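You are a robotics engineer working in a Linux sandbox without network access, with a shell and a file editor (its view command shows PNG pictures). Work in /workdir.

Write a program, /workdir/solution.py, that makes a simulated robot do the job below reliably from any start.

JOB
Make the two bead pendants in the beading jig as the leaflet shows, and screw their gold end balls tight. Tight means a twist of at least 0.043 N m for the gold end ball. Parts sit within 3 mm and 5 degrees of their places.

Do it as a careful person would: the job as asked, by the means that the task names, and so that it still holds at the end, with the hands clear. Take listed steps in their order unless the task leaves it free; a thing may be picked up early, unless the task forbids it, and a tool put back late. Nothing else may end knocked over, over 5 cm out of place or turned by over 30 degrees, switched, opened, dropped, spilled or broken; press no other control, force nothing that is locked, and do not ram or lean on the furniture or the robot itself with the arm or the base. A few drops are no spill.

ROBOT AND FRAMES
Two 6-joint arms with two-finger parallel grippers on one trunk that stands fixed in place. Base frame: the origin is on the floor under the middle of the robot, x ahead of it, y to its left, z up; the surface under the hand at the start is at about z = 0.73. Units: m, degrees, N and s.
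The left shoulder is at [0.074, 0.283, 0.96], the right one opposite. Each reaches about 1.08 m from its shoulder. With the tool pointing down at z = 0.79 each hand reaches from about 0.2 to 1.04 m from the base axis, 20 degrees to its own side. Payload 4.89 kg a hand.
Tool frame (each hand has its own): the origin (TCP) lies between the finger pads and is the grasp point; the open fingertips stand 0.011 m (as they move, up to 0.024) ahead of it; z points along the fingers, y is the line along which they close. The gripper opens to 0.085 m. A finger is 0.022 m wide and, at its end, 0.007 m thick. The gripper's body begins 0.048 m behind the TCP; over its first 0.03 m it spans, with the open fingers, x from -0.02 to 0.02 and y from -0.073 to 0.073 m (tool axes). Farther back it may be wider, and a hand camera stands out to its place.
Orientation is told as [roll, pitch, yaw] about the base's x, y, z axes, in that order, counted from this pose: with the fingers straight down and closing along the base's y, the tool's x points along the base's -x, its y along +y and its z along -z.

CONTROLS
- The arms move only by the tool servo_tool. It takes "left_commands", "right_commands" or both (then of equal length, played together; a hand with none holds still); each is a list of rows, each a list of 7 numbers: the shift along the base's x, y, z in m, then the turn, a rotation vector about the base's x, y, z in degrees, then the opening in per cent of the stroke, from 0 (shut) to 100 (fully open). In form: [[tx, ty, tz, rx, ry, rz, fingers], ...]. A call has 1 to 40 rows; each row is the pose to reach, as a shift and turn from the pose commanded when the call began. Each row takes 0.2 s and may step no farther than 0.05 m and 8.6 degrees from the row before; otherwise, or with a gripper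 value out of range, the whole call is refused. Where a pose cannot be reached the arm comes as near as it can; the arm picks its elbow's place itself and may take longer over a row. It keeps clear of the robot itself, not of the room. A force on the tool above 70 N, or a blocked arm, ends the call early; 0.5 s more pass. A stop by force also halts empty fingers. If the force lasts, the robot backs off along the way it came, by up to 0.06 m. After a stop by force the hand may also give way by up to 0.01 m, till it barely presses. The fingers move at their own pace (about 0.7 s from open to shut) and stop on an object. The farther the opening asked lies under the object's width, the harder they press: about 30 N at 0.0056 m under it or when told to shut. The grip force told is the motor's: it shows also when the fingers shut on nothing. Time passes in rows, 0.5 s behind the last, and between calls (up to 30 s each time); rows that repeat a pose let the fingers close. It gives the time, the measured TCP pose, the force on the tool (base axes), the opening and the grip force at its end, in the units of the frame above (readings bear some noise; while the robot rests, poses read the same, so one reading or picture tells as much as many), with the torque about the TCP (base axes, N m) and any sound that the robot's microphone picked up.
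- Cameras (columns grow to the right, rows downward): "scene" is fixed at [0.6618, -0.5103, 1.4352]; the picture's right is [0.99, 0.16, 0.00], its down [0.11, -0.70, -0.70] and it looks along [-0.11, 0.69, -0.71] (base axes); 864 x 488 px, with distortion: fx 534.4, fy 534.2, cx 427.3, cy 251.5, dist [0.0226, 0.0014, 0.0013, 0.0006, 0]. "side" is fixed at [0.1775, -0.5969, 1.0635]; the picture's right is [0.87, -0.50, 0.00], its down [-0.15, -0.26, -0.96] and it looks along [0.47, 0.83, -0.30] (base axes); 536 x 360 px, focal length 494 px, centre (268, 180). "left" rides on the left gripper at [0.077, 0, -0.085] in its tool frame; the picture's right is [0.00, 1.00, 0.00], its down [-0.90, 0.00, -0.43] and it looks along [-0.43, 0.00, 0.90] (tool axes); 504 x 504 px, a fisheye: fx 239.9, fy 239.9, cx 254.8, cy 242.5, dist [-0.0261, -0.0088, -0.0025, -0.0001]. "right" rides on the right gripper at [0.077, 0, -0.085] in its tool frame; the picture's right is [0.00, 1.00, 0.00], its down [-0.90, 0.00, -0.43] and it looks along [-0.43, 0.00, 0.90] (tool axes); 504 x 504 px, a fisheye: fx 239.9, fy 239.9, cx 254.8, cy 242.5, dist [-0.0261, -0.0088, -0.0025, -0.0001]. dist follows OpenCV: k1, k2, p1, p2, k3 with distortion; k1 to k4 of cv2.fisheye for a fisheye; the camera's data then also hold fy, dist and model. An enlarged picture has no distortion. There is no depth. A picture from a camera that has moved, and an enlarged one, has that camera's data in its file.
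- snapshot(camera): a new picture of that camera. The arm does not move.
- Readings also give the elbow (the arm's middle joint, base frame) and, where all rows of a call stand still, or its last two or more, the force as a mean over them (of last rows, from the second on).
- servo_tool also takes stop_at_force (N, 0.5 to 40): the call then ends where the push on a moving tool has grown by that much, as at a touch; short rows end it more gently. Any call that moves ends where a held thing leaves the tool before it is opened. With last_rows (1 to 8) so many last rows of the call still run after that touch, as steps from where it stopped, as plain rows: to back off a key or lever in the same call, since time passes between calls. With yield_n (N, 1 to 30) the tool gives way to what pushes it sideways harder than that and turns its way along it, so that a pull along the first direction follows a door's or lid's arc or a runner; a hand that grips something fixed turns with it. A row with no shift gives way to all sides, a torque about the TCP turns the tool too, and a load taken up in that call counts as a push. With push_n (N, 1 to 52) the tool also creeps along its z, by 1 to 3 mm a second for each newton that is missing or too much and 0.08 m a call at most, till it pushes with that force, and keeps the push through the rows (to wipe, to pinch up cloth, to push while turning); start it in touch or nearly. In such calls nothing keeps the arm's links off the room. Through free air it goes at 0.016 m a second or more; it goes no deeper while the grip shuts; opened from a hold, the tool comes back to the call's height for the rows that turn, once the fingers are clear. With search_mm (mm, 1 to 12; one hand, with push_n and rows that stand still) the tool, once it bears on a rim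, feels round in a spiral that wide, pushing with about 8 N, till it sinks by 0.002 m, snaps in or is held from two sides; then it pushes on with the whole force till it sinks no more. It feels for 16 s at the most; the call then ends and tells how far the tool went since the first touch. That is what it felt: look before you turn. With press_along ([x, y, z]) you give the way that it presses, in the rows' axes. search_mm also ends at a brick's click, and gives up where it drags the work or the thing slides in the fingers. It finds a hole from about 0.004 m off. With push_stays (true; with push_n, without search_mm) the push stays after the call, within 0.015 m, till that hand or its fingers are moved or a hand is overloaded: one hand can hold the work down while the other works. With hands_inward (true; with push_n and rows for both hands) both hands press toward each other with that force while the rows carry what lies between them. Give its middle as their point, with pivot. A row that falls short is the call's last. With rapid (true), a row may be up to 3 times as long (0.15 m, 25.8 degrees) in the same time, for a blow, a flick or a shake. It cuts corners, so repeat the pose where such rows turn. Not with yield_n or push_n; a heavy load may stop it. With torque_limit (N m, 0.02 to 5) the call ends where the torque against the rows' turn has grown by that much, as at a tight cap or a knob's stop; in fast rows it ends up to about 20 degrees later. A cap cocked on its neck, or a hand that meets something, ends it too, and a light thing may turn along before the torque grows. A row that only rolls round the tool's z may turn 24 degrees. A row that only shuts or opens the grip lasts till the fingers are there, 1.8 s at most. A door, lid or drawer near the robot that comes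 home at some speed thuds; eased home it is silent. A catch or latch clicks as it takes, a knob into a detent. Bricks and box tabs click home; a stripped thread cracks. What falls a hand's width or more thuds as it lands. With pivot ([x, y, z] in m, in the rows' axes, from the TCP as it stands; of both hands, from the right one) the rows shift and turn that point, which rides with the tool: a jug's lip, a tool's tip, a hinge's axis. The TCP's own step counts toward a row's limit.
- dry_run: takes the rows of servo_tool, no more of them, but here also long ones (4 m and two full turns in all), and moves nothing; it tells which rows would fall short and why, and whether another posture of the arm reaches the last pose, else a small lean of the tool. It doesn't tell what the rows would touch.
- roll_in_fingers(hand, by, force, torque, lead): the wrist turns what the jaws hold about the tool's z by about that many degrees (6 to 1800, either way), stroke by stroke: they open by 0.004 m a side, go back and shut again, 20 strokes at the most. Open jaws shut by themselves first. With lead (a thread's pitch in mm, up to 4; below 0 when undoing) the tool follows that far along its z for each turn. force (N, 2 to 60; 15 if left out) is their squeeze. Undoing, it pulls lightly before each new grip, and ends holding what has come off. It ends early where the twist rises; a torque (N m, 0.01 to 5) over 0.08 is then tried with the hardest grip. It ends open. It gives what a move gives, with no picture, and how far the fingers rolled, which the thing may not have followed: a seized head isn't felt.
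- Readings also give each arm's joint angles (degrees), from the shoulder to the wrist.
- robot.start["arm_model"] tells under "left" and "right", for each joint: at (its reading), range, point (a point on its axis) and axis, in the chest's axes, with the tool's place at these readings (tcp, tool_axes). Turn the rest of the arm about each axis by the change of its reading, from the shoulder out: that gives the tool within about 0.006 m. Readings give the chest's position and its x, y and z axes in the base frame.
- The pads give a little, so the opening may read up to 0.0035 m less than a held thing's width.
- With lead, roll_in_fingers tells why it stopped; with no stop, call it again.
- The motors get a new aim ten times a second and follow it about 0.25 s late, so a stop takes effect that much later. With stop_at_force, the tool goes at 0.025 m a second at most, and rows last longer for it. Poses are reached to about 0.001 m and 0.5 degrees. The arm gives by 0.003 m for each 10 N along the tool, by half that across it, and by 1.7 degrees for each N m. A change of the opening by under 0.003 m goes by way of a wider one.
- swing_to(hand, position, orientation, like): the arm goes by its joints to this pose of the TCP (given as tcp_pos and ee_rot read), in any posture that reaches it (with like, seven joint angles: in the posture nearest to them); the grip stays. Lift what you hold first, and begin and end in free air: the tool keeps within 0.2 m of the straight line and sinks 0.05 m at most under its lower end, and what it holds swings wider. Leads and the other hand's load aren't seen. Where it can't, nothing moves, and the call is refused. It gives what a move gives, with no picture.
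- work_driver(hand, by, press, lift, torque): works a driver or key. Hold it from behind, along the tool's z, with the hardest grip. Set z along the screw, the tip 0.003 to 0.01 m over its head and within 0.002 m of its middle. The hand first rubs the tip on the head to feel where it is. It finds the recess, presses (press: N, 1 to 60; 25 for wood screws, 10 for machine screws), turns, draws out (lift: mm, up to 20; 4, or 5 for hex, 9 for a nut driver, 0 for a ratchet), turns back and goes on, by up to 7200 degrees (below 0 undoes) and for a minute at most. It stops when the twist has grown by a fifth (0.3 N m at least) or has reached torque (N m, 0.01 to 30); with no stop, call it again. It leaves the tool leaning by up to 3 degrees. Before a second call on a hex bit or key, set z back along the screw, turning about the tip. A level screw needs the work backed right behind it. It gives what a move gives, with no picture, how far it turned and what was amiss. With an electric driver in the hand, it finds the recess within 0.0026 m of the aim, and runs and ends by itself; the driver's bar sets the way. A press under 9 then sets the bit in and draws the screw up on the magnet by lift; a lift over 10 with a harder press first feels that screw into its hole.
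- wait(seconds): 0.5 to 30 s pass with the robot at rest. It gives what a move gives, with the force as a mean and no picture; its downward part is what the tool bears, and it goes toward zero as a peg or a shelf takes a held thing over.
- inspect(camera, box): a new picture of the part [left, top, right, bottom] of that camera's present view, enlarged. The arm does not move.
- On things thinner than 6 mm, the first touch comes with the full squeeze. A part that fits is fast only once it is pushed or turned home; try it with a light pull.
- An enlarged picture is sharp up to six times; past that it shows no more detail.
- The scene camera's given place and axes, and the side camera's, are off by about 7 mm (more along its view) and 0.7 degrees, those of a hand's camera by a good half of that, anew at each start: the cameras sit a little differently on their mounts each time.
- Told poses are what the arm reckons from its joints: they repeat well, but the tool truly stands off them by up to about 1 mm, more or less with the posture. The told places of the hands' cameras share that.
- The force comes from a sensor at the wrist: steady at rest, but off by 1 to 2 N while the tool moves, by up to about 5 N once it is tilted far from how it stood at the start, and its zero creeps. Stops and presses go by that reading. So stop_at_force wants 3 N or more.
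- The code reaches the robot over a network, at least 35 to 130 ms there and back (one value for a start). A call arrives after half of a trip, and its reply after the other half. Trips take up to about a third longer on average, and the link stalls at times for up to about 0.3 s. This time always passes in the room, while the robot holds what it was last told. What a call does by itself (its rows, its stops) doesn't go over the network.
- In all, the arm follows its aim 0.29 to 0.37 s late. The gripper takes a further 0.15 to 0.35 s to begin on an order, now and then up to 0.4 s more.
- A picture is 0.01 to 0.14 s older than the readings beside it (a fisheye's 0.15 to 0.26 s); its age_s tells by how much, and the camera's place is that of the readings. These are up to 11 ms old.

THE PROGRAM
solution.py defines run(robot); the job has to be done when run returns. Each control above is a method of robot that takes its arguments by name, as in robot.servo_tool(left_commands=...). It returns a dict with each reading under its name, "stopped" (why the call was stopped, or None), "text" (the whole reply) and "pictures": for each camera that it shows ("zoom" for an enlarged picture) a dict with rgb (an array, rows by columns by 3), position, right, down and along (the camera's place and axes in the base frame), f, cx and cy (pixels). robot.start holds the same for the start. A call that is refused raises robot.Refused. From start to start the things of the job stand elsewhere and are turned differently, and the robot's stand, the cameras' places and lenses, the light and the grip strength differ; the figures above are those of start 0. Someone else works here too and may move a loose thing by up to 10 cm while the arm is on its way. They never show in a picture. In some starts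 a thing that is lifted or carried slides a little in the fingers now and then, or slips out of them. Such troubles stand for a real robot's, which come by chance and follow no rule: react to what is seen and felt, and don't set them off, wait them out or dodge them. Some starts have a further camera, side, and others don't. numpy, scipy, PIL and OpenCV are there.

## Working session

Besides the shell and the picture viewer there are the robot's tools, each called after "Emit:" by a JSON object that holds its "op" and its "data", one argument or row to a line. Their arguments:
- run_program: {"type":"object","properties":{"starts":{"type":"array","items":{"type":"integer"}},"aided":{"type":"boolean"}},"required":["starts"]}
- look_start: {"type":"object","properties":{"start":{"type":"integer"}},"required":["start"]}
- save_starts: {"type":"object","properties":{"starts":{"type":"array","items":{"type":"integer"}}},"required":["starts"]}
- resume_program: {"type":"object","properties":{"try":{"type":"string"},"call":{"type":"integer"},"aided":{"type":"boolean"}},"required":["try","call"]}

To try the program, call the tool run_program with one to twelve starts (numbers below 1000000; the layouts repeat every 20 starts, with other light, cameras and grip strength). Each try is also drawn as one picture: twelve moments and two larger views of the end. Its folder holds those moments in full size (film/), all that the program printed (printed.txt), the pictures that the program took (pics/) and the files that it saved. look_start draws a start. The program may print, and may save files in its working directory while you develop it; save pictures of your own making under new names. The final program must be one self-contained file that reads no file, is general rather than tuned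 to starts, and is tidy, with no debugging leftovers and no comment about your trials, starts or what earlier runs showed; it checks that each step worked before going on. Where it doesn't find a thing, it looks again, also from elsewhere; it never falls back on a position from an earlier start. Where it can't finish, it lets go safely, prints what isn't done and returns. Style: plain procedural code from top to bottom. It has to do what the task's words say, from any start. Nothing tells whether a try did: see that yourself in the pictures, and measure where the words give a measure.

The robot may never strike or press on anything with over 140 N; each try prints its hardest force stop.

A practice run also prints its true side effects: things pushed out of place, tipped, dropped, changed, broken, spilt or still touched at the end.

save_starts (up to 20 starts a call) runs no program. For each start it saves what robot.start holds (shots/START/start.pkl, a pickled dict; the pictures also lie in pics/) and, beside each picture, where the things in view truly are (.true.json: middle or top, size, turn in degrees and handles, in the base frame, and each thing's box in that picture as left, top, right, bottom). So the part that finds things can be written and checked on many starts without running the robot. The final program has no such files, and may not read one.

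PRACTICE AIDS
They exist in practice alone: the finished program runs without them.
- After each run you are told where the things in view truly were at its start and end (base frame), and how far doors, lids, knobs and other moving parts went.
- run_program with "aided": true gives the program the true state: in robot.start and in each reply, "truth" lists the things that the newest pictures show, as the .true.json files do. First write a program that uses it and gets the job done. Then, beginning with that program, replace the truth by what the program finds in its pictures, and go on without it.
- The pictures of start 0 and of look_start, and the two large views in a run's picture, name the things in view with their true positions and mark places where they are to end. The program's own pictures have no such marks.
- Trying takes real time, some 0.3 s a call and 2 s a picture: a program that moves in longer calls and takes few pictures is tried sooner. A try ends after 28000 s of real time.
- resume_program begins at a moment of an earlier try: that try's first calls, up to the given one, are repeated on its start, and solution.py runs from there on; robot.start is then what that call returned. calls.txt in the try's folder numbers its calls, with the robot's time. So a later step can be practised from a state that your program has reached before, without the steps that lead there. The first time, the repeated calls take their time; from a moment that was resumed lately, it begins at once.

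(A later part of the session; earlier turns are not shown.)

```bash
cd /workdir && ls && wc -l src/* && cat build.sh final.sh && cat src/a_head.py src/b_arm.py
```

```text
__pycache__
build.sh
devlib.py
devrun.py
devwrap.py
ev1.py
ev2.py
ev3.py
ev4.py
ev5.py
ev6.py
exp.py
exp2.py
final.sh
fit1.py
fit2.py
fit3.py
lib.py
montage.py
pics
runs
shots
sl.py
solution.py
src
st.py
start0
sv.py
t.py
tmp
   69 src/a_head.py
  100 src/b_arm.py
   87 src/c_cam.py
  105 src/d_jig.py
  191 src/e_bead.py
   57 src/f_bar.py
  125 src/g_look.py
  140 src/h_pick.py
  202 src/i_place.py
   30 src/z_run.py
 1106 total
#!/bin/bash
# dev build: library + given main + logging wrapper
cd /workdir; cat src/[a-y]_*.py ${1:-src/z_run.py} devwrap.py > solution.py; python3 -m py_compile solution.py; date
#!/bin/bash
# final build: no development lines
cd /workdir; cat src/[a-y]_*.py src/z_run.py | grep -v '# dev$' > solution.py; python3 -m py_compile solution.py && awk 'length>120{print FILENAME": "FNR": "length}' solution.py; python3 -m pyflakes solution.py 2>/dev/null; wc -l solution.py; date
"""Make the two bead pendants in the beading jig and screw their gold end balls tight."""
import cv2
import numpy as np
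from scipy.ndimage import gaussian_filter1d, map_coordinates, maximum_filter
from scipy.optimize import least_squares
from scipy.spatial.transform import Rotation

# ---------------------------------------------------------------- the parts (m)

TABLE = 0.73
JIG_TOP = TABLE + 0.030
JIG_SIZE = (0.032, 0.116)        # the white top: across, along
JIG_BASE = (0.062, 0.152)
SLOT = 0.036                     # from the jig's middle to each slot
BLOCK_TOP = TABLE + 0.023
BLOCK_SIZE = (0.044, 0.096)
BLOCK_HOLE = 0.024               # from the findings block's middle to each hole
EYE = 0.015                      # a pendant bar from below: eye, flange, rod
FLANGE = 0.003
FLANGE_RADIUS = 0.008
ROD = 0.072
ROD_TOP = JIG_TOP + FLANGE + ROD
LEAD = 0.0007                    # the end ball's thread
TIGHT = 0.08                     # N m: the 0.043 asked for, and room for the wrist sensor's noise

# kind -> radius, height, rounding of the flank, radii of the circles on its ends (hole, rim), range of hue in degrees
BEADS = {"silver": (0.0068, 0.010, 0.30, (0.0025, 0.0060), None),
         "black": (0.0071, 0.013, 0.25, (0.00265, 0.00645), None),
         "cream": (0.0105, 0.018, 0.55, (0.00225,), None),
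         "teal": (0.0076, 0.014, 0.35, (0.0024, 0.0060), (140, 205)),
         "blue": (0.0087, 0.018, 0.45, (0.00245,), (205, 250)),
         "orange": (0.0093, 0.016, 0.50, (0.0025,), (12, 50)),
         "red": (0.0111, 0.019, 0.48, (0.0025,), (-20, 14)),
         "gold": (0.0067, 0.014, 0.45, (0.0021,), (24, 58)),
         "green": (0.0091, 0.016, 0.80, (0.0026,), (75, 140)),
         "purple": (0.0076, 0.014, 0.27, (0.0024,), (250, 320))}

# the leaflet's steps in order: (pendant as seen from the jig's red stripe, part)
STEPS = [("left", "bar"), ("right", "bar"),
         ("left", "silver"), ("right", "black"), ("left", "teal"), ("right", "orange"),
         ("left", "cream"), ("right", "red"), ("left", "teal"), ("right", "blue"), ("left", "silver"),
         ("left", "gold"), ("right", "gold")]

# ---------------------------------------------------------------- the robot

HANDS = ("left", "right")
SHOULDER = {"left": np.array([0.06, 0.42]), "right": np.array([0.06, -0.42])}
PARK = {"left": (0.42, 0.40), "right": (0.40, -0.45)}
REACH = 0.87
FINGERS_DOWN = np.diag([-1.0, 1.0, -1.0])
UP = np.array([0.0, 0.0, 1.0])
STROKE = 0.0852
FINGER = 0.022                   # a finger's width
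TIP = 0.024                      # the nearly shut fingertips stand this far ahead of the TCP
BEAD_GRIP = TABLE + TIP + 0.002  # heights of the TCP
BAR_GRIP = BLOCK_TOP + 0.060
TRAVEL = ROD_TOP + TIP + 0.022
BAR_TRAVEL = ROD_TOP + 0.125
SURVEY = TABLE + 0.23

reading = {}                     # the newest readings
aim = {}                         # hand -> commanded [position, (roll, pitch, yaw), opening]
lens = {}                        # hand -> the hand camera's data in the tool frame
mount = {}                       # hand -> correction of the camera's told pose (turn, shift)
jig = {}                         # hand -> the jig's (x, y, yaw) as that hand sees it
block = []                       # the findings block's x, y, yaw
loose = []                       # the parts seen on the table and in the block
astray = set()                   # the kinds of which a bead may have fallen over
pendant = {}                     # side -> the parts in place


# ---------------------------------------------------------------- moving

def note(reply):
    reading.update({k: v for k, v in reply.items() if k.startswith(HANDS)})
    return reply


def tcp(hand):
    return np.array(reading[hand + "_tcp_pos"], float)


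def gap(hand):
    return reading[hand + "_finger_gap"]


def turn_of(angles):
    return Rotation.from_euler("xyz", angles, degrees=True)


def tool_axes(angles):
    return turn_of(angles).as_matrix() @ FINGERS_DOWN


def play(robot, hand, poses, **options):
    """Run poses (position, angles, opening in m) as one call; tell why it stopped, if it did."""
    place, angles, _ = aim[hand]
    back = turn_of(angles).inv()
    rows = [[*(p - place), *(turn_of(a) * back).as_rotvec(degrees=True), np.clip(100 * g / STROKE, 0, 100)]
            for p, a, g in poses]
    stopped = note(robot.servo_tool(**{hand + "_commands": np.array(rows).tolist()}, **options))["stopped"]
    path = np.array([np.r_[p, a] for p, a, _ in [aim[hand]] + poses])
    end = path[-1]
    if stopped:                  # the commanded pose stays on the path, as far along as the tool got
        path = np.concatenate([np.linspace(a, b, 100) for a, b in zip(path, path[1:])])
        turned = (turn_of(path[:, 3:]).inv() * turn_of(reading[hand + "_ee_rot"])).magnitude()
        end = path[np.hypot(np.linalg.norm(path[:, :3] - tcp(hand), axis=1), 0.05 * turned).argmin()]
    aim[hand] = [end[:3], end[3:], poses[-1][2]]
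    return stopped


def move(robot, hand, *places, angles=None, opening=None, step=0.04, turn_step=8.0, rest=0, **options):
    """Go through the places in straight lines; the tool turns on the longest of them."""
    place, was, width = aim[hand]
    places = [np.asarray(p, float) for p in places] or [place]
    angles = was if angles is None else np.asarray(angles, float)
    width = width if opening is None else opening
    legs = list(zip([place] + places[:-1], places))
    turning = int(np.argmax([np.linalg.norm((b - a)[:2]) for a, b in legs]))
    poses = []
    for i, (a, b) in enumerate(legs):
        first, last = (was if i <= turning else angles), (was if i < turning else angles)
        n = int(max(1, np.ceil(np.linalg.norm(b - a) / step), np.ceil(np.linalg.norm(last - first) / turn_step)))
        poses += [(a + (b - a) * k / n, first + (last - first) * k / n, width) for k in range(1, n + 1)]
    poses += poses[-1:] * rest
    while poses:
        n = min(len(poses), 40)
        while np.abs(poses[n - 1][1] - aim[hand][1]).max() > 330:
            n -= 1
        stopped = play(robot, hand, poses[:n], **options)
        if stopped:
            return stopped
        poses = poses[n:]
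    return None


def go(robot, hand, place, angles=(0, 0, 0), opening=None, over=TRAVEL):
    """Go to a place in free air, above the pendants, and come to rest there."""
    over = max(over, min(aim[hand][0][2], place[2]))
    way = [at_height(aim[hand][0], over)] * int(aim[hand][0][2] < over) + [at_height(place, max(over, place[2]))]
    stopped = move(robot, hand, *way, *[place] * int(place[2] < over), angles=angles, opening=opening, rest=2)
    if not stopped:              # keep the reckoning of the commanded pose in step with the readings
        off = tcp(hand) - aim[hand][0]
        turned = (reading[hand + "_ee_rot"] - aim[hand][1] + 180) % 360 - 180
        share = 1.0 if np.linalg.norm(off) > 0.002 or np.abs(turned).max() > 1 else 0.25
        aim[hand][:2] = aim[hand][0] + share * off, aim[hand][1] + share * turned
    return stopped


def lower(robot, hand, place, step=0.005, force=5):
    """Go to the place gently; tell whether the tool met something on the way."""
    return bool(move(robot, hand, place, step=step, stop_at_force=force))


def grip(robot, hand, opening):
    move(robot, hand, opening=opening)


def in_tool(hand, point):
    return (point - tcp(hand)) @ tool_axes(reading[hand + "_ee_rot"])


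def in_room(hand, point):
    return tcp(hand) + tool_axes(reading[hand + "_ee_rot"]) @ point


def within_reach(hand, xy):
    out = np.asarray(xy[:2]) - SHOULDER[hand]
    return SHOULDER[hand] + out * min(1.0, REACH / np.linalg.norm(out))
```

```bash
cd /workdir && cat src/c_cam.py src/d_jig.py src/e_bead.py
```

```text
# ---------------------------------------------------------------- cameras

def axes_of(picture):
    return np.c_[picture["right"], picture["down"], picture["along"]]


def corrected(picture, correction):
    """The picture with its camera's pose put right by a turn and a shift in the camera's axes."""
    axes = axes_of(picture)
    right, down, along = (axes @ Rotation.from_rotvec(correction[:3]).as_matrix()).T
    return dict(picture, position=picture["position"] + axes @ correction[3:6], right=right, down=down, along=along)


def project(picture, points):
    points = np.asarray(points, float)
    x, y, z = np.moveaxis((points - picture["position"]) @ axes_of(picture), -1, 0)
    if picture.get("model") == "fisheye":
        off = np.hypot(x, y) + 1e-12
        t = np.arctan2(off, z)
        bent = t * np.polyval([*picture["dist"][::-1], 1.0], t * t) / off
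        return np.stack([picture["cx"] - 0.5 + picture["f"] * bent * x,
                         picture["cy"] - 0.5 + picture["fy"] * bent * y], -1)
    z = np.maximum(z, 1e-6)
    return np.stack([picture["cx"] + picture["f"] * x / z, picture["cy"] + picture["f"] * y / z], -1)


def on_plane(picture, pixel, height):
    """Where the ray through a pixel of an enlarged picture meets the level plane at that height."""
    ray = axes_of(picture) @ [(pixel[0] - picture["cx"]) / picture["f"], (pixel[1] - picture["cy"]) / picture["f"], 1]
    return picture["position"] + ray * (height - picture["position"][2]) / ray[2]


def from_hand(hand, picture):
    """A hand camera's picture, placed by the tool's pose and the camera's measured mount."""
    return corrected(dict(picture, position=in_room(hand, lens[hand]["position"])), mount[hand])


def snapshot(robot, hand):
    return from_hand(hand, robot.snapshot(camera=hand)["pictures"][hand])


def enlarge(robot, hand, point, radius):
    """An enlarged picture of what lies within the radius of the point."""
    axes = tool_axes(reading[hand + "_ee_rot"])
    camera = from_hand(hand, dict(lens[hand], **{k: axes @ lens[hand][k] for k in ("right", "down", "along")}))
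    half = max(30, camera["f"] * np.arctan(radius / np.linalg.norm(point - camera["position"])))
    u, v = np.clip(project(camera, point), half, np.array(camera["rgb"].shape[1::-1]) - half)
    box = [int(round(b)) for b in (u - half, v - half, u + half, v + half)]
    return from_hand(hand, robot.inspect(camera=hand, box=box)["pictures"]["zoom"])


def flat(yaw):
    c, s = np.cos(np.radians(yaw)), np.sin(np.radians(yaw))
    return np.array([[c, -s], [s, c]])


def at_height(xy, height):
    xy = np.asarray(xy, float)[..., :2]
    return np.concatenate([xy, np.full(xy.shape[:-1] + (1,), height)], -1)


def apart(a, b):
    return np.linalg.norm(np.subtract(a[:2], b[:2]))


def grid(corner, size, cell):
    """Level points: rows run along x, columns along y."""
    return np.stack(np.meshgrid(*[c + np.arange(0, s, cell) for c, s in zip(corner, size)], indexing="ij"), -1)


def sample(picture, points):
    """The colours at a grid of points, and which of them the picture shows."""
    uv = project(picture, points).astype(np.float32)
    rows, columns = picture["rgb"].shape[:2]
    seen = (uv[..., 0] > 0) & (uv[..., 0] < columns - 1) & (uv[..., 1] > 0) & (uv[..., 1] < rows - 1)
    if picture.get("model") == "fisheye":
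        seen &= np.hypot(uv[..., 0] - picture["cx"], uv[..., 1] - picture["cy"]) < 0.47 * columns
    colours = cv2.remap(picture["rgb"], uv[..., 0], uv[..., 1], cv2.INTER_LINEAR, borderMode=cv2.BORDER_REPLICATE)
    return colours.astype(np.float32), seen


def ways(n):
    """n directions, evenly spread round a circle."""
    t = np.arange(n) * 2 * np.pi / n
    return np.c_[np.cos(t), np.sin(t)]


# ---------------------------------------------------------------- the jig

def spot_jig(picture):
    """The best match of the jig's white top with its two slots: (score, x, y, yaw)."""
    cell = 0.002
    points = grid((0.25, -0.45), (0.8, 1.1), cell)
    colours, seen = sample(picture, at_height(points, JIG_TOP))
    ahead = (at_height(points, JIG_TOP) - picture["position"]) @ axes_of(picture)
    seen &= ahead[..., 1] < 0.3 * ahead[..., 2]          # the gripper fills the picture below that
    seen = cv2.erode(seen.astype(np.uint8), np.ones((13, 51), np.uint8))
    blue = colours[..., 2]
    best = (0.0, 0.0, 0.0, 0.0)
    for yaw in range(-60, 61, 4):
        u, v = np.abs(np.moveaxis(grid((-0.07, -0.07), (0.141, 0.141), cell) @ flat(yaw), -1, 0))
        outside = np.maximum(u - JIG_SIZE[0] / 2, v - JIG_SIZE[1] / 2)
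        slots = (u < 0.0025) & (np.abs(v - SLOT) < 0.007)
        pattern = cv2.GaussianBlur(((outside < 0) & ~slots).astype(np.float32), (0, 0), 0.8)
        near = (outside < 0.009).astype(np.float32)
        pattern = (pattern - pattern[near > 0].mean()) * near
        mean = cv2.filter2D(blue, -1, near / near.sum())
        spread = np.sqrt(np.maximum(cv2.filter2D(blue * blue, -1, near) - near.sum() * mean ** 2, 100 * near.sum()))
        score = cv2.filter2D(blue, -1, pattern) / (spread * np.linalg.norm(pattern)) * seen
        i = np.unravel_index(score.argmax(), score.shape)
        best = max(best, (float(score[i]), *points[i], float(yaw)))
    return best


def jig_rim(pose):
    """Points on the rim of the jig's top and the outward direction at each."""
    t = np.linspace(-0.42, 0.42, 14)[:, None]
    points, outward = [], []
    for side in np.array([[1, 0], [-1, 0], [0, 1], [0, -1]]):
        points.append((side / 2 + t * side[::-1]) * JIG_SIZE)
        outward.append(side + 0 * t)
    axes = flat(pose[2]).T
    return at_height(np.vstack(points) @ axes + pose[:2], JIG_TOP), at_height(np.vstack(outward) @ axes, 0)


def rim_edges(picture, pose, reach):
    """The steps from white to darker within reach (m) of the jig's rim: pixels and their normals."""
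    points, outward = jig_rim(pose)
    uv = project(picture, points)
    along = project(picture, points + 1e-4 * np.cross(outward, UP)) - uv
    along /= np.linalg.norm(along, axis=1, keepdims=True)
    normal = along[:, ::-1] * [1, -1]
    normal *= np.sign(np.sum((project(picture, points + 1e-4 * outward) - uv) * normal, 1, keepdims=True))
    span = reach * picture["f"] / np.linalg.norm(points.mean(0) - picture["position"])
    s = np.arange(-span - 1, span + 1, 0.25)
    white = picture["rgb"][..., 1:].mean(2)
    line = uv[:, None] + normal[:, None] * s[:, None]
    profile = sum(map_coordinates(white, np.moveaxis(line + k * along[:, None], -1, 0)[::-1], order=1, mode="nearest")
                  for k in (-1, 0, 1))
    fall = -gaussian_filter1d(profile, 4, axis=1, order=1)
    return uv + normal * s[fall.argmax(1), None], normal


def fit_jig(pictures, pose):
    """Fit the jig's pose and the camera's mount to pictures with told camera poses.

    Gives both and the median misfit in pixels."""
    poses = [np.array(spot_jig(p)[1:]) for p in pictures]
    x = np.r_[np.zeros(6), pose]
    for reach in (0.005, 0.003, 0.0012, 0.0008):
        edges = [rim_edges(corrected(p, x[:6]), j, reach) for p, j in zip(pictures, poses)]

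        def misfit(x):
            rim = jig_rim(x[6:])[0]
            return np.concatenate([np.sum((project(corrected(p, x[:6]), rim) - uv) * normal, 1)
                                   for p, (uv, normal) in zip(pictures, edges)] + [x[:3] / 0.012, x[3:6] / 0.012])

        fit = least_squares(misfit, x, loss="soft_l1", f_scale=0.4, x_scale=[1e-3] * 8 + [0.1])
        x, poses = fit.x, [fit.x[6:]] * len(pictures)
    return x[6:], x[:6], float(np.median(np.abs(fit.fun)))


def calibrate(robot, hand):
    """Find the jig, then measure it and the mount of this hand's camera from several sides."""
    known = [pose[:2] for pose in jig.values()]
    for place in 2 * known or [(0.64, 0.12), (0.60, -0.02), (0.60, 0.26), (0.50, 0.10), (0.72, 0.05)]:
        go(robot, hand, at_height(within_reach(hand, place), SURVEY + 0.02), opening=STROKE)
        score, *pose = spot_jig(snapshot(robot, hand))
        if score < 0.7 or any(apart(pose, xy) > 0.02 for xy in known):
            print("NO JIG", hand, score, pose)  # dev
            continue
        pictures = []
        for dx, dy, rise, yaw in [(0.02, 0, 0.20, 0), (0, -0.02, 0.125, -70), (-0.01, -0.045, 0.125, 0),
                                  (-0.01, 0.045, 0.125, 0), (0, 0.02, 0.125, 70)]:
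            go(robot, hand, at_height(within_reach(hand, np.add(pose[:2], [dx, dy])), JIG_TOP + rise), (0, 0, yaw))
            pictures.append(enlarge(robot, hand, at_height(pose, JIG_TOP), 0.08))
        pose, correction, misfit = fit_jig(pictures, pose)
        print("calibrate", hand, score, pose, np.degrees(correction[:3]), correction[3:] * 1000, misfit)  # dev
        if misfit < 0.9:
            jig[hand], mount[hand] = pose, correction
            return


def slot_of(hand, side):
    return jig[hand][:2] + flat(jig[hand][2]) @ [0, SLOT if side == "left" else -SLOT]


def outside(pose, size, xy):
    """How far a place lies outside a rectangle."""
    return np.linalg.norm(np.maximum(np.abs((np.asarray(xy[:2]) - pose[:2]) @ flat(pose[2])) - np.divide(size, 2), 0))


# ---------------------------------------------------------------- finding beads

def patch(offset, radius):
    """A filter that takes the mean over a disc, set off from the middle (in cells)."""
    n = int(radius + np.abs(offset).max())
    rows, columns = np.mgrid[-n:n + 1, -n:n + 1]
    disc = (np.hypot(rows - offset[0], columns - offset[1]) <= radius).astype(np.float32)
    return disc / disc.sum()


def in_view(picture, points):
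    """Which points a wide hand picture shows clear of the gripper, and not too much from the side."""
    rays = points - picture["position"]
    rays /= np.linalg.norm(rays, axis=-1, keepdims=True)
    _, down, along = np.moveaxis(rays @ axes_of(picture), -1, 0)
    return (down < 0.13) & (along > 0.62) & (rays[..., 2] < -0.72)


def contrasts(colours, blur):
    """The slopes of a picture along its columns and its rows, with colour counting more than shade."""
    logs = cv2.GaussianBlur(np.log(colours + 15), (0, 0), blur)
    return np.gradient(2.5 * logs - 1.5 * logs.mean(2, keepdims=True), axis=(0, 1))


def spots(picture):
    """Small things with edges all round them in a wide picture: (strength, x, y), strongest first."""
    cell = 0.0015
    points = at_height(grid(picture["position"][:2] - 0.39, (0.78, 0.78), cell), TABLE + 0.008)
    along_x, along_y = contrasts(sample(picture, points)[0], 0.7)
    rim, around = [], []
    for way in ways(16).astype(np.float32):
        edges = np.tanh(np.linalg.norm(way[0] * along_x + way[1] * along_y, axis=2) / 0.17)
        rim.append(cv2.filter2D(edges, -1, patch(0.007 / cell * way, 0.004 / cell)))
        around.append(cv2.filter2D(edges, -1, patch(0.020 / cell * way, 0.004 / cell)))
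    score = np.sort(rim, axis=0)[:6].mean(0) - 0.8 * np.sort(around, axis=0)[4:9].mean(0)
    score = cv2.GaussianBlur(score, (0, 0), 1.5)
    peaks = (score == maximum_filter(score, 13)) & (score > 0.06) & in_view(picture, points)
    return sorted(((float(s), *p[:2]) for s, p in zip(score[peaks], points[peaks])), reverse=True)


def edge_view(picture, point, radius):
    """The enlarged picture redrawn as if aimed at the point, with its edges in sixteen directions."""
    along = point - picture["position"]
    distance = np.linalg.norm(along)
    down = np.cross(along, picture["right"]) / np.linalg.norm(np.cross(along, picture["right"]))
    pixel = max(0.0002, distance / 1100, radius / 240)
    half = int(radius / pixel)
    view = dict(position=picture["position"], right=np.cross(down, along / distance), down=down, along=along / distance,
                f=distance / pixel, cx=half, cy=half, pixel=pixel)
    rows, columns = np.mgrid[-half:half + 1, -half:half + 1] * pixel
    points = point + rows[..., None] * view["down"] + columns[..., None] * view["right"]
    smooth = cv2.GaussianBlur(picture["rgb"].astype(np.float32), (0, 0), 0.35 * picture["f"] / view["f"] + 0.2)
    view["rgb"] = sample(dict(picture, rgb=smooth), points)[0]
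    down, right = contrasts(view["rgb"], 1.1)
    view["edges"] = []
    for c, s in ways(32)[:16].astype(np.float32):
        across = np.linalg.norm(c * right + s * down, axis=2)
        sides = [cv2.warpAffine(across, np.float32([[1, 0, k * c], [0, 1, k * s]]), across.shape) for k in (-3.5, 3.5)]
        ridge = across - 0.5 * (sides[0] + sides[1] + np.linalg.norm(c * down - s * right, axis=2))
        view["edges"].append(np.tanh(np.maximum(cv2.GaussianBlur(ridge, (0, 0), 0.8), 0) / 0.03))
    return view


def look_at(robot, hand, point, radius):
    return edge_view(enlarge(robot, hand, point, radius), point, radius)


def turned_shape(radii, heights, centre, axis):
    """Points on a turned body with these radii at these heights along its axis."""
    side = np.cross(axis, [1.0, 0.0, 0.0] if abs(axis[0]) < 0.9 else [0.0, 1.0, 0.0])
    side /= np.linalg.norm(side)
    round_ = ways(96) @ [side, np.cross(axis, side)]
    return np.concatenate([centre + r * round_ + h * axis for r, h in zip(radii, heights)])


def outline(view, points):
    """32 pixels spread evenly along the outline of a convex body."""
    hull = cv2.convexHull(np.float32(project(view, points)))[:, 0]
    hull = np.vstack([hull, hull[:1]])
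    run = np.r_[0, np.cumsum(np.linalg.norm(np.diff(hull, axis=0), axis=1))]
    return np.stack([np.interp(np.arange(32) / 32 * run[-1], run, part) for part in hull.T], -1)


def edges_between(view, a, b):
    """The picture's edges that run like the line from one pixel to another."""
    return view["edges"][int(round(np.arctan2(b[0] - a[0], a[1] - b[1]) / np.pi * 16)) % 16]


def profile(kind):
    """A bead's radii, and their heights along its axis. An end ball has a dome above and a bevel below."""
    radius, height, rounding, _, _ = BEADS[kind]
    s = np.sin(np.linspace(-np.pi / 2, np.pi / 2, 13))
    taper = np.where(s > 0, np.abs(s) ** 2.5, rounding * s ** 8) if kind == "gold" else rounding * s * s
    return radius * np.sqrt(1 - taper), s * height / 2


def resting(kind, xy, axis):
    """The middle of a bead that rests on the table with its axis that way."""
    radii, heights = profile(kind)
    return at_height(xy, TABLE + np.max(radii * np.hypot(*axis[:2]) - heights * axis[2]))


def bead_outlines(view, kind, centre, axis):
    """The outline of a bead, then the circles on the end that the camera sees."""
    _, height, _, circles, _ = BEADS[kind]
    lines = [outline(view, turned_shape(*profile(kind), centre, axis))]
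    facing = np.dot(view["position"] - centre, axis) / np.linalg.norm(view["position"] - centre)
    if facing < -0.25 or facing > 0.25 and kind != "gold":
        end = [np.sign(facing) * (height / 2 - 0.0003)]
        lines += [outline(view, turned_shape([r], end, centre, axis)) for r in circles]
    return lines


def best_shift(view, lines, reach):
    """Slide outlines over the edges by up to reach (m): the best score and its shift in pixels."""
    n = int(reach / view["pixel"])
    weights = [1.0, 0.8, 0.6][:len(lines)]
    total = sum(weight * cv2.getRectSubPix(edges_between(view, line[i - 2], line[i]), (2 * n + 1,) * 2, line[i - 1])
                for line, weight in zip(lines, weights) for i in range(32))
    total = cv2.GaussianBlur(total / (32 * sum(weights)), (0, 0), 0.6)
    row, column = np.unravel_index(total.argmax(), total.shape)
    return float(total[row, column]), np.array([column - n, row - n], float)


def match_bead(view, kind, centre, reach, axis=UP):
    """Fit a bead of that kind near the centre, at the centre's height: (score, centre)."""
    for reach in (reach, 0.0016):
        score, shift = best_shift(view, bead_outlines(view, kind, centre, axis), reach)
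        centre = on_plane(view, project(view, centre) + shift, centre[2])
    return score, centre


def fit_bead(views, kind, xy, reach):
    """The bead of that kind that best explains the pictures: upright, or tipped if such a bead may have fallen."""
    lies = [(0, 0)]
    if kind in astray:
        lies += [(90, yaw) for yaw in range(-90, 270 if kind == "gold" else 90, 10)]
        lies += [(180, 0)] if kind == "gold" else [(48, yaw) for yaw in range(-180, 180, 15)]
    fits = []
    for tilt, yaw in lies:
        axis = turn_of((0, -tilt, yaw)).apply(UP)
        scores, centres = zip(*[match_bead(view, kind, resting(kind, xy, axis), reach, axis) for view in views])
        fits.append(dict(kind=kind, centre=np.median(centres, axis=0), axis=axis, tilt=tilt, yaw=yaw,
                         score=np.mean(scores)))
    return max(fits, key=lambda part: part["score"] - 0.05 * bool(part["tilt"]))


def bead_colour(view, part):
    """Hue and saturation of the fitted bead, its brightness against the ground and that of its top against it."""
    kind, centre, axis = part["kind"], part["centre"], part["axis"]
    lines = bead_outlines(view, kind, centre, axis)
    middle = lines[0].mean(0)

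    def median_in(line, hole=None):
        mask = cv2.fillPoly(np.zeros(view["rgb"].shape[:2], np.uint8), [np.int32(line)], 1)
        if hole is not None:
            cv2.fillPoly(mask, [np.int32(hole)], 0)
        return np.median(view["rgb"][mask > 0], axis=0) + 1 if mask.any() else np.ones(3)

    body = median_in(middle + 0.85 * (lines[0] - middle), lines[1] if len(lines) > 1 else None)
    ground = median_in(middle + 1.8 * (lines[0] - middle), middle + 1.2 * (lines[0] - middle))
    top = outline(view, turned_shape([0.0018], [BEADS[kind][1] / 2], centre, axis))
    hue, saturation, _ = cv2.cvtColor(np.float32([[body]]), cv2.COLOR_RGB2HSV)[0, 0]
    return hue, saturation, body.max() / ground.max(), median_in(top).max() / body.max()


def looks_right(view, part):
    """Whether a fitted bead is clear enough and has its kind's colour and, if it stands, its hole."""
    kind = part["kind"]
    glossy = kind in ("black", "teal")           # their flanks mirror the table
    if part["score"] < (0.44 if glossy else 0.62 if kind == "gold" else 0.55):
        return False
    hue, saturation, brightness, top = bead_colour(view, part)
    if BEADS[kind][4]:
        low, high = BEADS[kind][4]
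        colour = (hue - low) % 360 < high - low and saturation > 0.3
    else:                                        # warm light tints what has no colour
        colour = saturation < (0.5 if 15 < hue < 75 else 0.28) and (brightness < 0.65) == (kind == "black")
    if kind == "gold":
        return colour and brightness > 0.6 and (top > 0.7 or part["tilt"] > 0)
    hole = bead_outlines(view, kind, part["centre"], UP)[1:2]
    return colour and (part["tilt"] > 0 or (top < 0.8 or kind == "black") and best_shift(view, hole, 0.0004)[0] > 0.33)


def name_beads(view, xy, reach):
    """The beads near that place in an enlarged picture."""
    found = [part for part in (fit_bead([view], kind, xy, reach) for kind in BEADS) if looks_right(view, part)]
    return [part for part in found if all(
        other["score"] <= part["score"] or apart(other["centre"], part["centre"]) > 0.012 for other in found)]
```

```bash
cd /workdir && cat src/f_bar.py src/g_look.py src/h_pick.py
```

```text
# ---------------------------------------------------------------- finding pendant bars

def flange_spots(picture):
    """Colourless discs on wood in a wide picture: (strength, x, y), strongest first."""
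    cell = 0.0015
    points = at_height(grid(picture["position"][:2] - 0.39, (0.78, 0.78), cell), BLOCK_TOP + FLANGE)
    colours = sample(picture, points)[0] + 10
    warmth = np.log(colours[..., 0] / colours[..., 2])
    tint = np.log(colours.max(2) / colours.min(2))
    around = np.sort([cv2.filter2D(warmth, -1, patch(0.014 / cell * way, 0.003 / cell)) for way in ways(12)], axis=0)
    score = around[2] - cv2.filter2D(tint, -1, patch((0, 0), 0.0065 / cell))
    peaks = (score == maximum_filter(score, 15)) & (score > 0.15) & in_view(picture, points)
    return sorted(((float(s), *p[:2]) for s, p in zip(score[peaks], points[peaks])), reverse=True)


def match_flange(view, centre, reach):
    """Fit the upper face of a bar's flange near the centre, at the centre's height: (score, centre)."""
    for reach in (reach, 0.0016):
        lines = [outline(view, turned_shape([FLANGE_RADIUS - 0.0002], [0], centre, UP))]
        score, shift = best_shift(view, lines, reach)
        centre = on_plane(view, project(view, centre) + shift, centre[2])
    return score, centre


def edge_along(view, start, end):
    """How clearly the picture shows an edge from one point to another."""
    a, b = project(view, [start, end])
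    return map_coordinates(edges_between(view, a, b), np.linspace(a, b, 30).T[::-1], order=1).mean()


def match_block(view, flange):
    """Fit the findings block's top, given a flange over one of its holes: (score, (x, y, yaw))."""
    corners = np.array([[1, 1], [1, -1], [-1, -1], [-1, 1], [1, 1]]) * BLOCK_SIZE / 2
    view = dict(view, edges=[cv2.GaussianBlur(maximum_filter(e, 5), (0, 0), 1.5) for e in view["edges"]])
    best = (0.0, None)
    for yaw in np.arange(-180, 180, 0.5):
        middle = flange[:2] + flat(yaw) @ [0, BLOCK_HOLE]
        rim = at_height(middle + corners @ flat(yaw).T, BLOCK_TOP)
        score = np.mean([edge_along(view, a, b) for a, b in zip(rim, rim[1:])])
        if score > best[0]:
            best = (score, np.r_[middle, (yaw + 90) % 180 - 90])
    return best


def name_bar(robot, hand, xy):
    """The bar that stands in the findings block near that place, or None. Its eye lies along the block."""
    point = at_height(xy, BLOCK_TOP + FLANGE)
    view = look_at(robot, hand, point, 0.085)
    score, centre = match_flange(view, point, 0.012)
    wood, pose = match_block(view, centre)
    dbg("bar", xy=xy); print("name_bar", xy, score, centre, wood, pose)  # dev
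    if score < 0.6 or wood < 0.5:
        return None
    block[:] = pose
    return dict(kind="bar", centre=centre, tilt=0, yaw=pose[2], score=score)


# ---------------------------------------------------------------- looking for parts

def remember(part):
    if part:
        loose[:] = [other for other in loose if apart(other["centre"], part["centre"]) > 0.01] + [part]
    return part


def forget(part):
    loose[:] = [other for other in loose if other is not part]


def on_station(xy):
    """Whether a place belongs to the beading jig's part of the bench; other work lies beyond."""
    return abs(xy[1] - jig["left"][1]) < 0.33


def examine(robot, hand, xy, kind=None):
    """Note the beads near that place; give the one of that kind, or None."""
    view = look_at(robot, hand, at_height(xy, TABLE + 0.008), 0.036)
    parts = {part["kind"]: remember(part) for part in name_beads(view, xy, 0.016)}
    dbg("bead", xy=xy, parts=parts); [print("  seen", part["kind"], part["centre"], round(part["score"], 2), part["tilt"], part["yaw"]) for part in parts.values()]  # dev
    return parts.get(kind)


def look_near(robot, hand, place, radius, bars=0, depth=10):
    """From where the hand is, examine the so many likeliest spots near the place that hold no known part."""
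    picture = snapshot(robot, hand)
    dbg("survey")  # dev
    eye = picture["position"]
    hidden = [eye[:2] + (slot_of(hand, side) - eye[:2]) * (eye[2] - TABLE - 0.008) / (eye[2] - z)
              for side in pendant for z in np.arange(JIG_TOP, ROD_TOP + 0.01, 0.005)]    # behind the pendants

    def unknown(xy):
        return (outside(jig[hand], JIG_BASE, xy) > 0.004 and apart(xy, place) < radius
                and (on_station(xy) or apart(xy, place) < 0.13)
                and all(apart(xy, other) > 0.016 for other in hidden + [part["centre"] for part in loose]))

    if bars:
        for _, *xy in [s for s in flange_spots(picture) if unknown(s[1:])][:depth // 2]:
            if sum(part["kind"] == "bar" for part in loose) < bars:
                remember(name_bar(robot, hand, xy))
    for strength, *xy in [s for s in spots(picture) if unknown(s[1:])
                          and not (block and outside(block, BLOCK_SIZE, s[1:]) < 0.004)][:depth]:
        if strength > 1.5 / depth and unknown(xy):
            examine(robot, hand, xy)


def look_around(robot, place, bars=0, depth=10):
    """Look over the table from high above that place."""
    hand = take_turn(robot, "right" if place[1] < jig["left"][1] - 0.25 and "right" in jig else "left")
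    go(robot, hand, at_height(within_reach(hand, place), SURVEY), opening=STROKE)
    look_near(robot, hand, place, 0.5, bars, depth)


def park(robot, hand):
    if apart(aim[hand][0], PARK[hand]) > 0.01:
        go(robot, hand, at_height(PARK[hand], SURVEY + 0.04), opening=STROKE, over=SURVEY)


def take_turn(robot, hand):
    """Make room for this hand."""
    park(robot, HANDS[hand == "left"])
    return hand


def hand_for(xy):
    left, right = (apart(xy, SHOULDER[hand]) for hand in HANDS)
    return "right" if left > max(REACH, right) and "right" in jig else "left"


def search(robot, kinds, least=0):
    """Look over the table, ever more closely and from at least so many places, till all these parts are known."""
    def missing():
        return [k for k in kinds if sum(part["kind"] == k for part in loose) < kinds.count(k)]

    views = [(0.03, 0.16), (0.03, -0.14), (-0.11, -0.14), (-0.11, 0.16),
             (0.06, 0.0), (-0.2, 0.0), (-0.2, 0.22), (0.05, 0.28), (-0.04, 0.05), (-0.2, -0.2), (0.05, -0.2)]
    for n, view in enumerate(views):
        if n >= least and not missing():
            return
        if n >= 8:
            astray.update(missing())
        look_around(robot, jig["left"][:2] + view, kinds.count("bar") * ("bar" in missing()), 10 if n < 4 else 24)


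def stand_over(robot, kind):
    """Bring a hand above a loose part of that kind and make sure that it is there and upright: (hand, part)."""
    for _ in range(8):
        search(robot, [kind])
        part = max((p for p in loose if p["kind"] == kind), default=None,
                   key=lambda p: (on_station(p["centre"]), not p["tilt"], p["score"]))
        if part is None:
            break
        xy = part["centre"][:2]
        hand = take_turn(robot, hand_for(xy))
        yaw = part["yaw"] if kind == "bar" else free_yaw(hand, part)
        go(robot, hand, at_height(xy, TRAVEL), (0, 0, yaw), opening_for(kind))
        forget(part)
        part = remember(name_bar(robot, hand, xy)) if kind == "bar" else examine(robot, hand, xy, kind)
        if part and kind in astray and kind in BEADS:
            part = study(robot, hand, part)
            print("  studied", part, true_in_hand(robot, hand, part["centre"]))  # dev
        if part is None:
            print("NOT THERE", kind, xy, part)  # dev
            look_again(robot, kind, xy)
        elif part["tilt"]:
            stand_up(robot, hand, part)
        else:
            return hand, part
    raise RuntimeError("no upright %s was found" % called(kind))


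def look_again(robot, kind, xy):
    """A part was not where it had been: find out what now stands around that place."""
    if kind == "bar":
        block.clear()
        loose[:] = [part for part in loose if part["kind"] != "bar"]
    look_around(robot, xy, 2 * (kind == "bar"))


def called(kind):
    return {"bar": "pendant bar", "gold": "gold end ball"}.get(kind, kind + " bead")


# ---------------------------------------------------------------- picking up

def opening_for(kind):
    return 0.016 if kind == "bar" else 2 * BEADS[kind][0] + 0.012


def holds(hand, kind):
    width = 0.004 if kind == "bar" else 2 * BEADS[kind][0]
    return max(width - 0.0035, 0.0015) < gap(hand) < width + 0.002


def obstacles(hand, part):
    """What stands around the part, as rows of x, y, radius and top."""
    rows = [(*p["centre"][:2], 0.002, BLOCK_TOP + FLANGE + ROD) if p["kind"] == "bar" else
            (*p["centre"][:2], BEADS[p["kind"]][0], TABLE + 0.02) for p in loose if p is not part]
    for side, parts in pendant.items():
        rows += [(*slot_of(hand, side), 0.012, ROD_TOP - 0.01)]
        rows += [(*slot_of(hand, side), 0.007, ROD_TOP + 0.009 * ("gold" in parts))]
    for pose, size, top in [(jig[hand], JIG_BASE, TABLE + 0.012), (jig[hand], JIG_SIZE, JIG_TOP),
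                            (block, BLOCK_SIZE, BLOCK_TOP)]:
        if len(pose):
            rim = ways(120) / np.abs(ways(120)).max(1, keepdims=True) * size / 2
            rows += [(*xy, 0.0, top) for xy in rim @ flat(pose[2]).T + pose[:2]]
    return np.array(rows)


def clearance(things, place, angles, opening):
    """How far the gripper, with its TCP at the place, stays from the things."""
    boxes = [(0.0, 0.012, opening / 2 + 0.014, -TIP),        # middle x, half x, half y, begins so far behind the TCP
             (0.0, 0.020, opening / 2 + 0.034, 0.014), (0.0, 0.020, 0.070, 0.040),
             (0.070, 0.031, 0.016, 0.084), (-0.044, 0.014, 0.018, 0.080), (0.0, 0.039, 0.039, 0.096),
             (0.0, 0.065, 0.065, 0.170)]
    least = 1.0
    for share in np.linspace(0, 1, 8):
        points = np.c_[things[:, :2], TABLE + share * (things[:, 3] - TABLE)]
        x, y, z = ((points - place) @ tool_axes(angles)).T
        for middle, half_x, half_y, behind in boxes:
            beside = np.hypot(np.maximum(np.abs(x - middle) - half_x, 0), np.maximum(np.abs(y) - half_y, 0))
            least = min(least, np.maximum(beside - things[:, 2], 2 * (z + behind)).min())
    return least


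def free_yaw(hand, part):
    """The least turn of the gripper that leaves it room to grasp the bead."""
    things, place = obstacles(hand, part), at_height(part["centre"], BEAD_GRIP)
    return max(range(-100, 101, 10), key=lambda yaw: min(
        clearance(things, place, (0, 0, yaw), opening_for(part["kind"])), 0.008) - abs(yaw) * 2e-5)


def pick_up(robot, hand, part):
    """Grasp the part under the hand and lift it: (where it sits in the tool, the part as last seen), or None."""
    kind = part["kind"]
    if kind == "bar":
        place = at_height(part["centre"], BAR_GRIP)
        go(robot, hand, at_height(place, BAR_GRIP + 0.045), (0, 0, part["yaw"]), over=BAR_GRIP + 0.045)
    else:
        look_near(robot, hand, part["centre"], 0.07)
        place = at_height(part["centre"], BEAD_GRIP)
        move(robot, hand, at_height(place, TRAVEL), angles=(0, 0, free_yaw(hand, part)), opening=opening_for(kind))
        print("  yaw", aim[hand][1][2], "room", clearance(obstacles(hand, part), place, aim[hand][1], aim[hand][2]))  # dev
        blocked = lower(robot, hand, at_height(place, BEAD_GRIP + 0.04))
        forget(part)
        seen = examine(robot, hand, place, kind)
        if blocked or not seen or apart(seen["centre"], place) > 0.004:
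            print("LOW LOOK FAILED", blocked, seen)  # dev
            return None
        print("  low look", (seen["centre"] - part["centre"]) * 1000, seen["score"])  # dev
        part, place = seen, at_height(seen["centre"], BEAD_GRIP)
        move(robot, hand, at_height(place, BEAD_GRIP + 0.025))
    forget(part)
    if lower(robot, hand, place) and tcp(hand)[2] > place[2] + 0.002:
        print("BLOCKED", tcp(hand))  # dev
        return None
    grip(robot, hand, 0)
    if not holds(hand, kind):
        print("EMPTY", gap(hand))  # dev
        grip(robot, hand, opening_for(kind))
        return None
    seat = in_tool(hand, part["centre"]) * [1, 0, 1]
    look_in_hand(robot, hand, kind, seat)  # dev
    move(robot, hand, aim[hand][0] + 0.02 * UP, step=0.008)
    return seat, part


def look_in_hand(robot, hand, kind, seat):
    """Where the held part is now, in the tool frame; None if it isn't seen."""
    point = in_room(hand, seat)
    view = look_at(robot, hand, point, 0.022)
    score, centre = match_flange(view, point, 0.008) if kind == "bar" else match_bead(view, kind, point, 0.006)
    dbg("held", kind=kind, seat=seat); print("  in hand", kind, round(score, 2), (in_tool(hand, centre) - seat) * 1000, "seat", seat * 1000, "gap", gap(hand), true_in_hand(robot, hand))  # dev
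    return in_tool(hand, centre) if score > 0.3 else None


# ---------------------------------------------------------------- standing a fallen bead up

def study(robot, hand, part):
    """Look at a bead from three sides to tell how it lies."""
    views = []
    for yaw in (-70, 0, 70):
        go(robot, hand, at_height(part["centre"][:2] - flat(yaw) @ [0.04, 0], TRAVEL), (0, 0, yaw), STROKE)
        views.append(look_at(robot, hand, part["centre"], 0.03))
        dbg("study", part=part)  # dev
    forget(part)
    return remember(fit_bead(views, part["kind"], part["centre"], 0.006))


def stand_up(robot, hand, part):
    """Grasp a fallen bead across its axis, tip it toward upright and set it down on a free place."""
    kind, centre, tilt, yaw = (part[k] for k in ("kind", "centre", "tilt", "yaw"))
    yaw = (yaw + 180) % 360 - 180
    if abs(yaw) <= 100:          # the end that has to rise lies on the camera's side
        grasp, release = (0, -15, yaw), (0, min(tilt - 15, 55), 0)
    else:
        grasp, release = (0, 0, yaw - np.sign(yaw) * 180), (0, -35, -np.sign(yaw) * 180)

    def under_tips(angles):      # how far the fingertips' lower corner lies under their middle
        return FINGER / 2 * abs(np.sin(np.radians(angles[1])))

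    depth = centre[2] - TABLE - under_tips(grasp) - 0.001
    seat = np.array([0, 0, TIP - depth])
    height = max(TABLE + under_tips(release) + depth * np.cos(np.radians(release[1])), resting(kind, centre, UP)[2])
    things, opening = obstacles(hand, part), opening_for(kind)
    free = at_height(grid(jig[hand][:2] - [0.24, 0.2], (0.07, 0.41), 0.02), height + 0.0015).reshape(-1, 3)
    free = max(free, key=lambda point: min(clearance(things, point - tool_axes(release) @ seat, release, opening), 0.04)
               - 0.01 * apart(point, centre))
    print("STAND UP", kind, centre, tilt, yaw, part["score"], grasp, release, free, "room", clearance(things, centre - tool_axes(grasp) @ seat, grasp, opening), clearance(things, free - tool_axes(release) @ seat, release, opening), true_in_hand(robot, hand, centre))  # dev
    forget(part)
    for point, angles in [(centre, grasp), (free, release)]:
        place = point - tool_axes(angles) @ seat
        go(robot, hand, at_height(place, TRAVEL), angles, opening if point is centre else None)
        met = lower(robot, hand, place + 0.01 * UP) or lower(robot, hand, place, 0.002, 4)
        print("  tip", met, (tcp(hand) - place) * 1000, reading[hand + "_ee_rot"], gap(hand))  # dev
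        if point is centre and tcp(hand)[2] < place[2] + 0.003:
            grip(robot, hand, 0)
        if not holds(hand, kind):
            break
    let_go(robot, hand, kind)
    look_around(robot, point)
```

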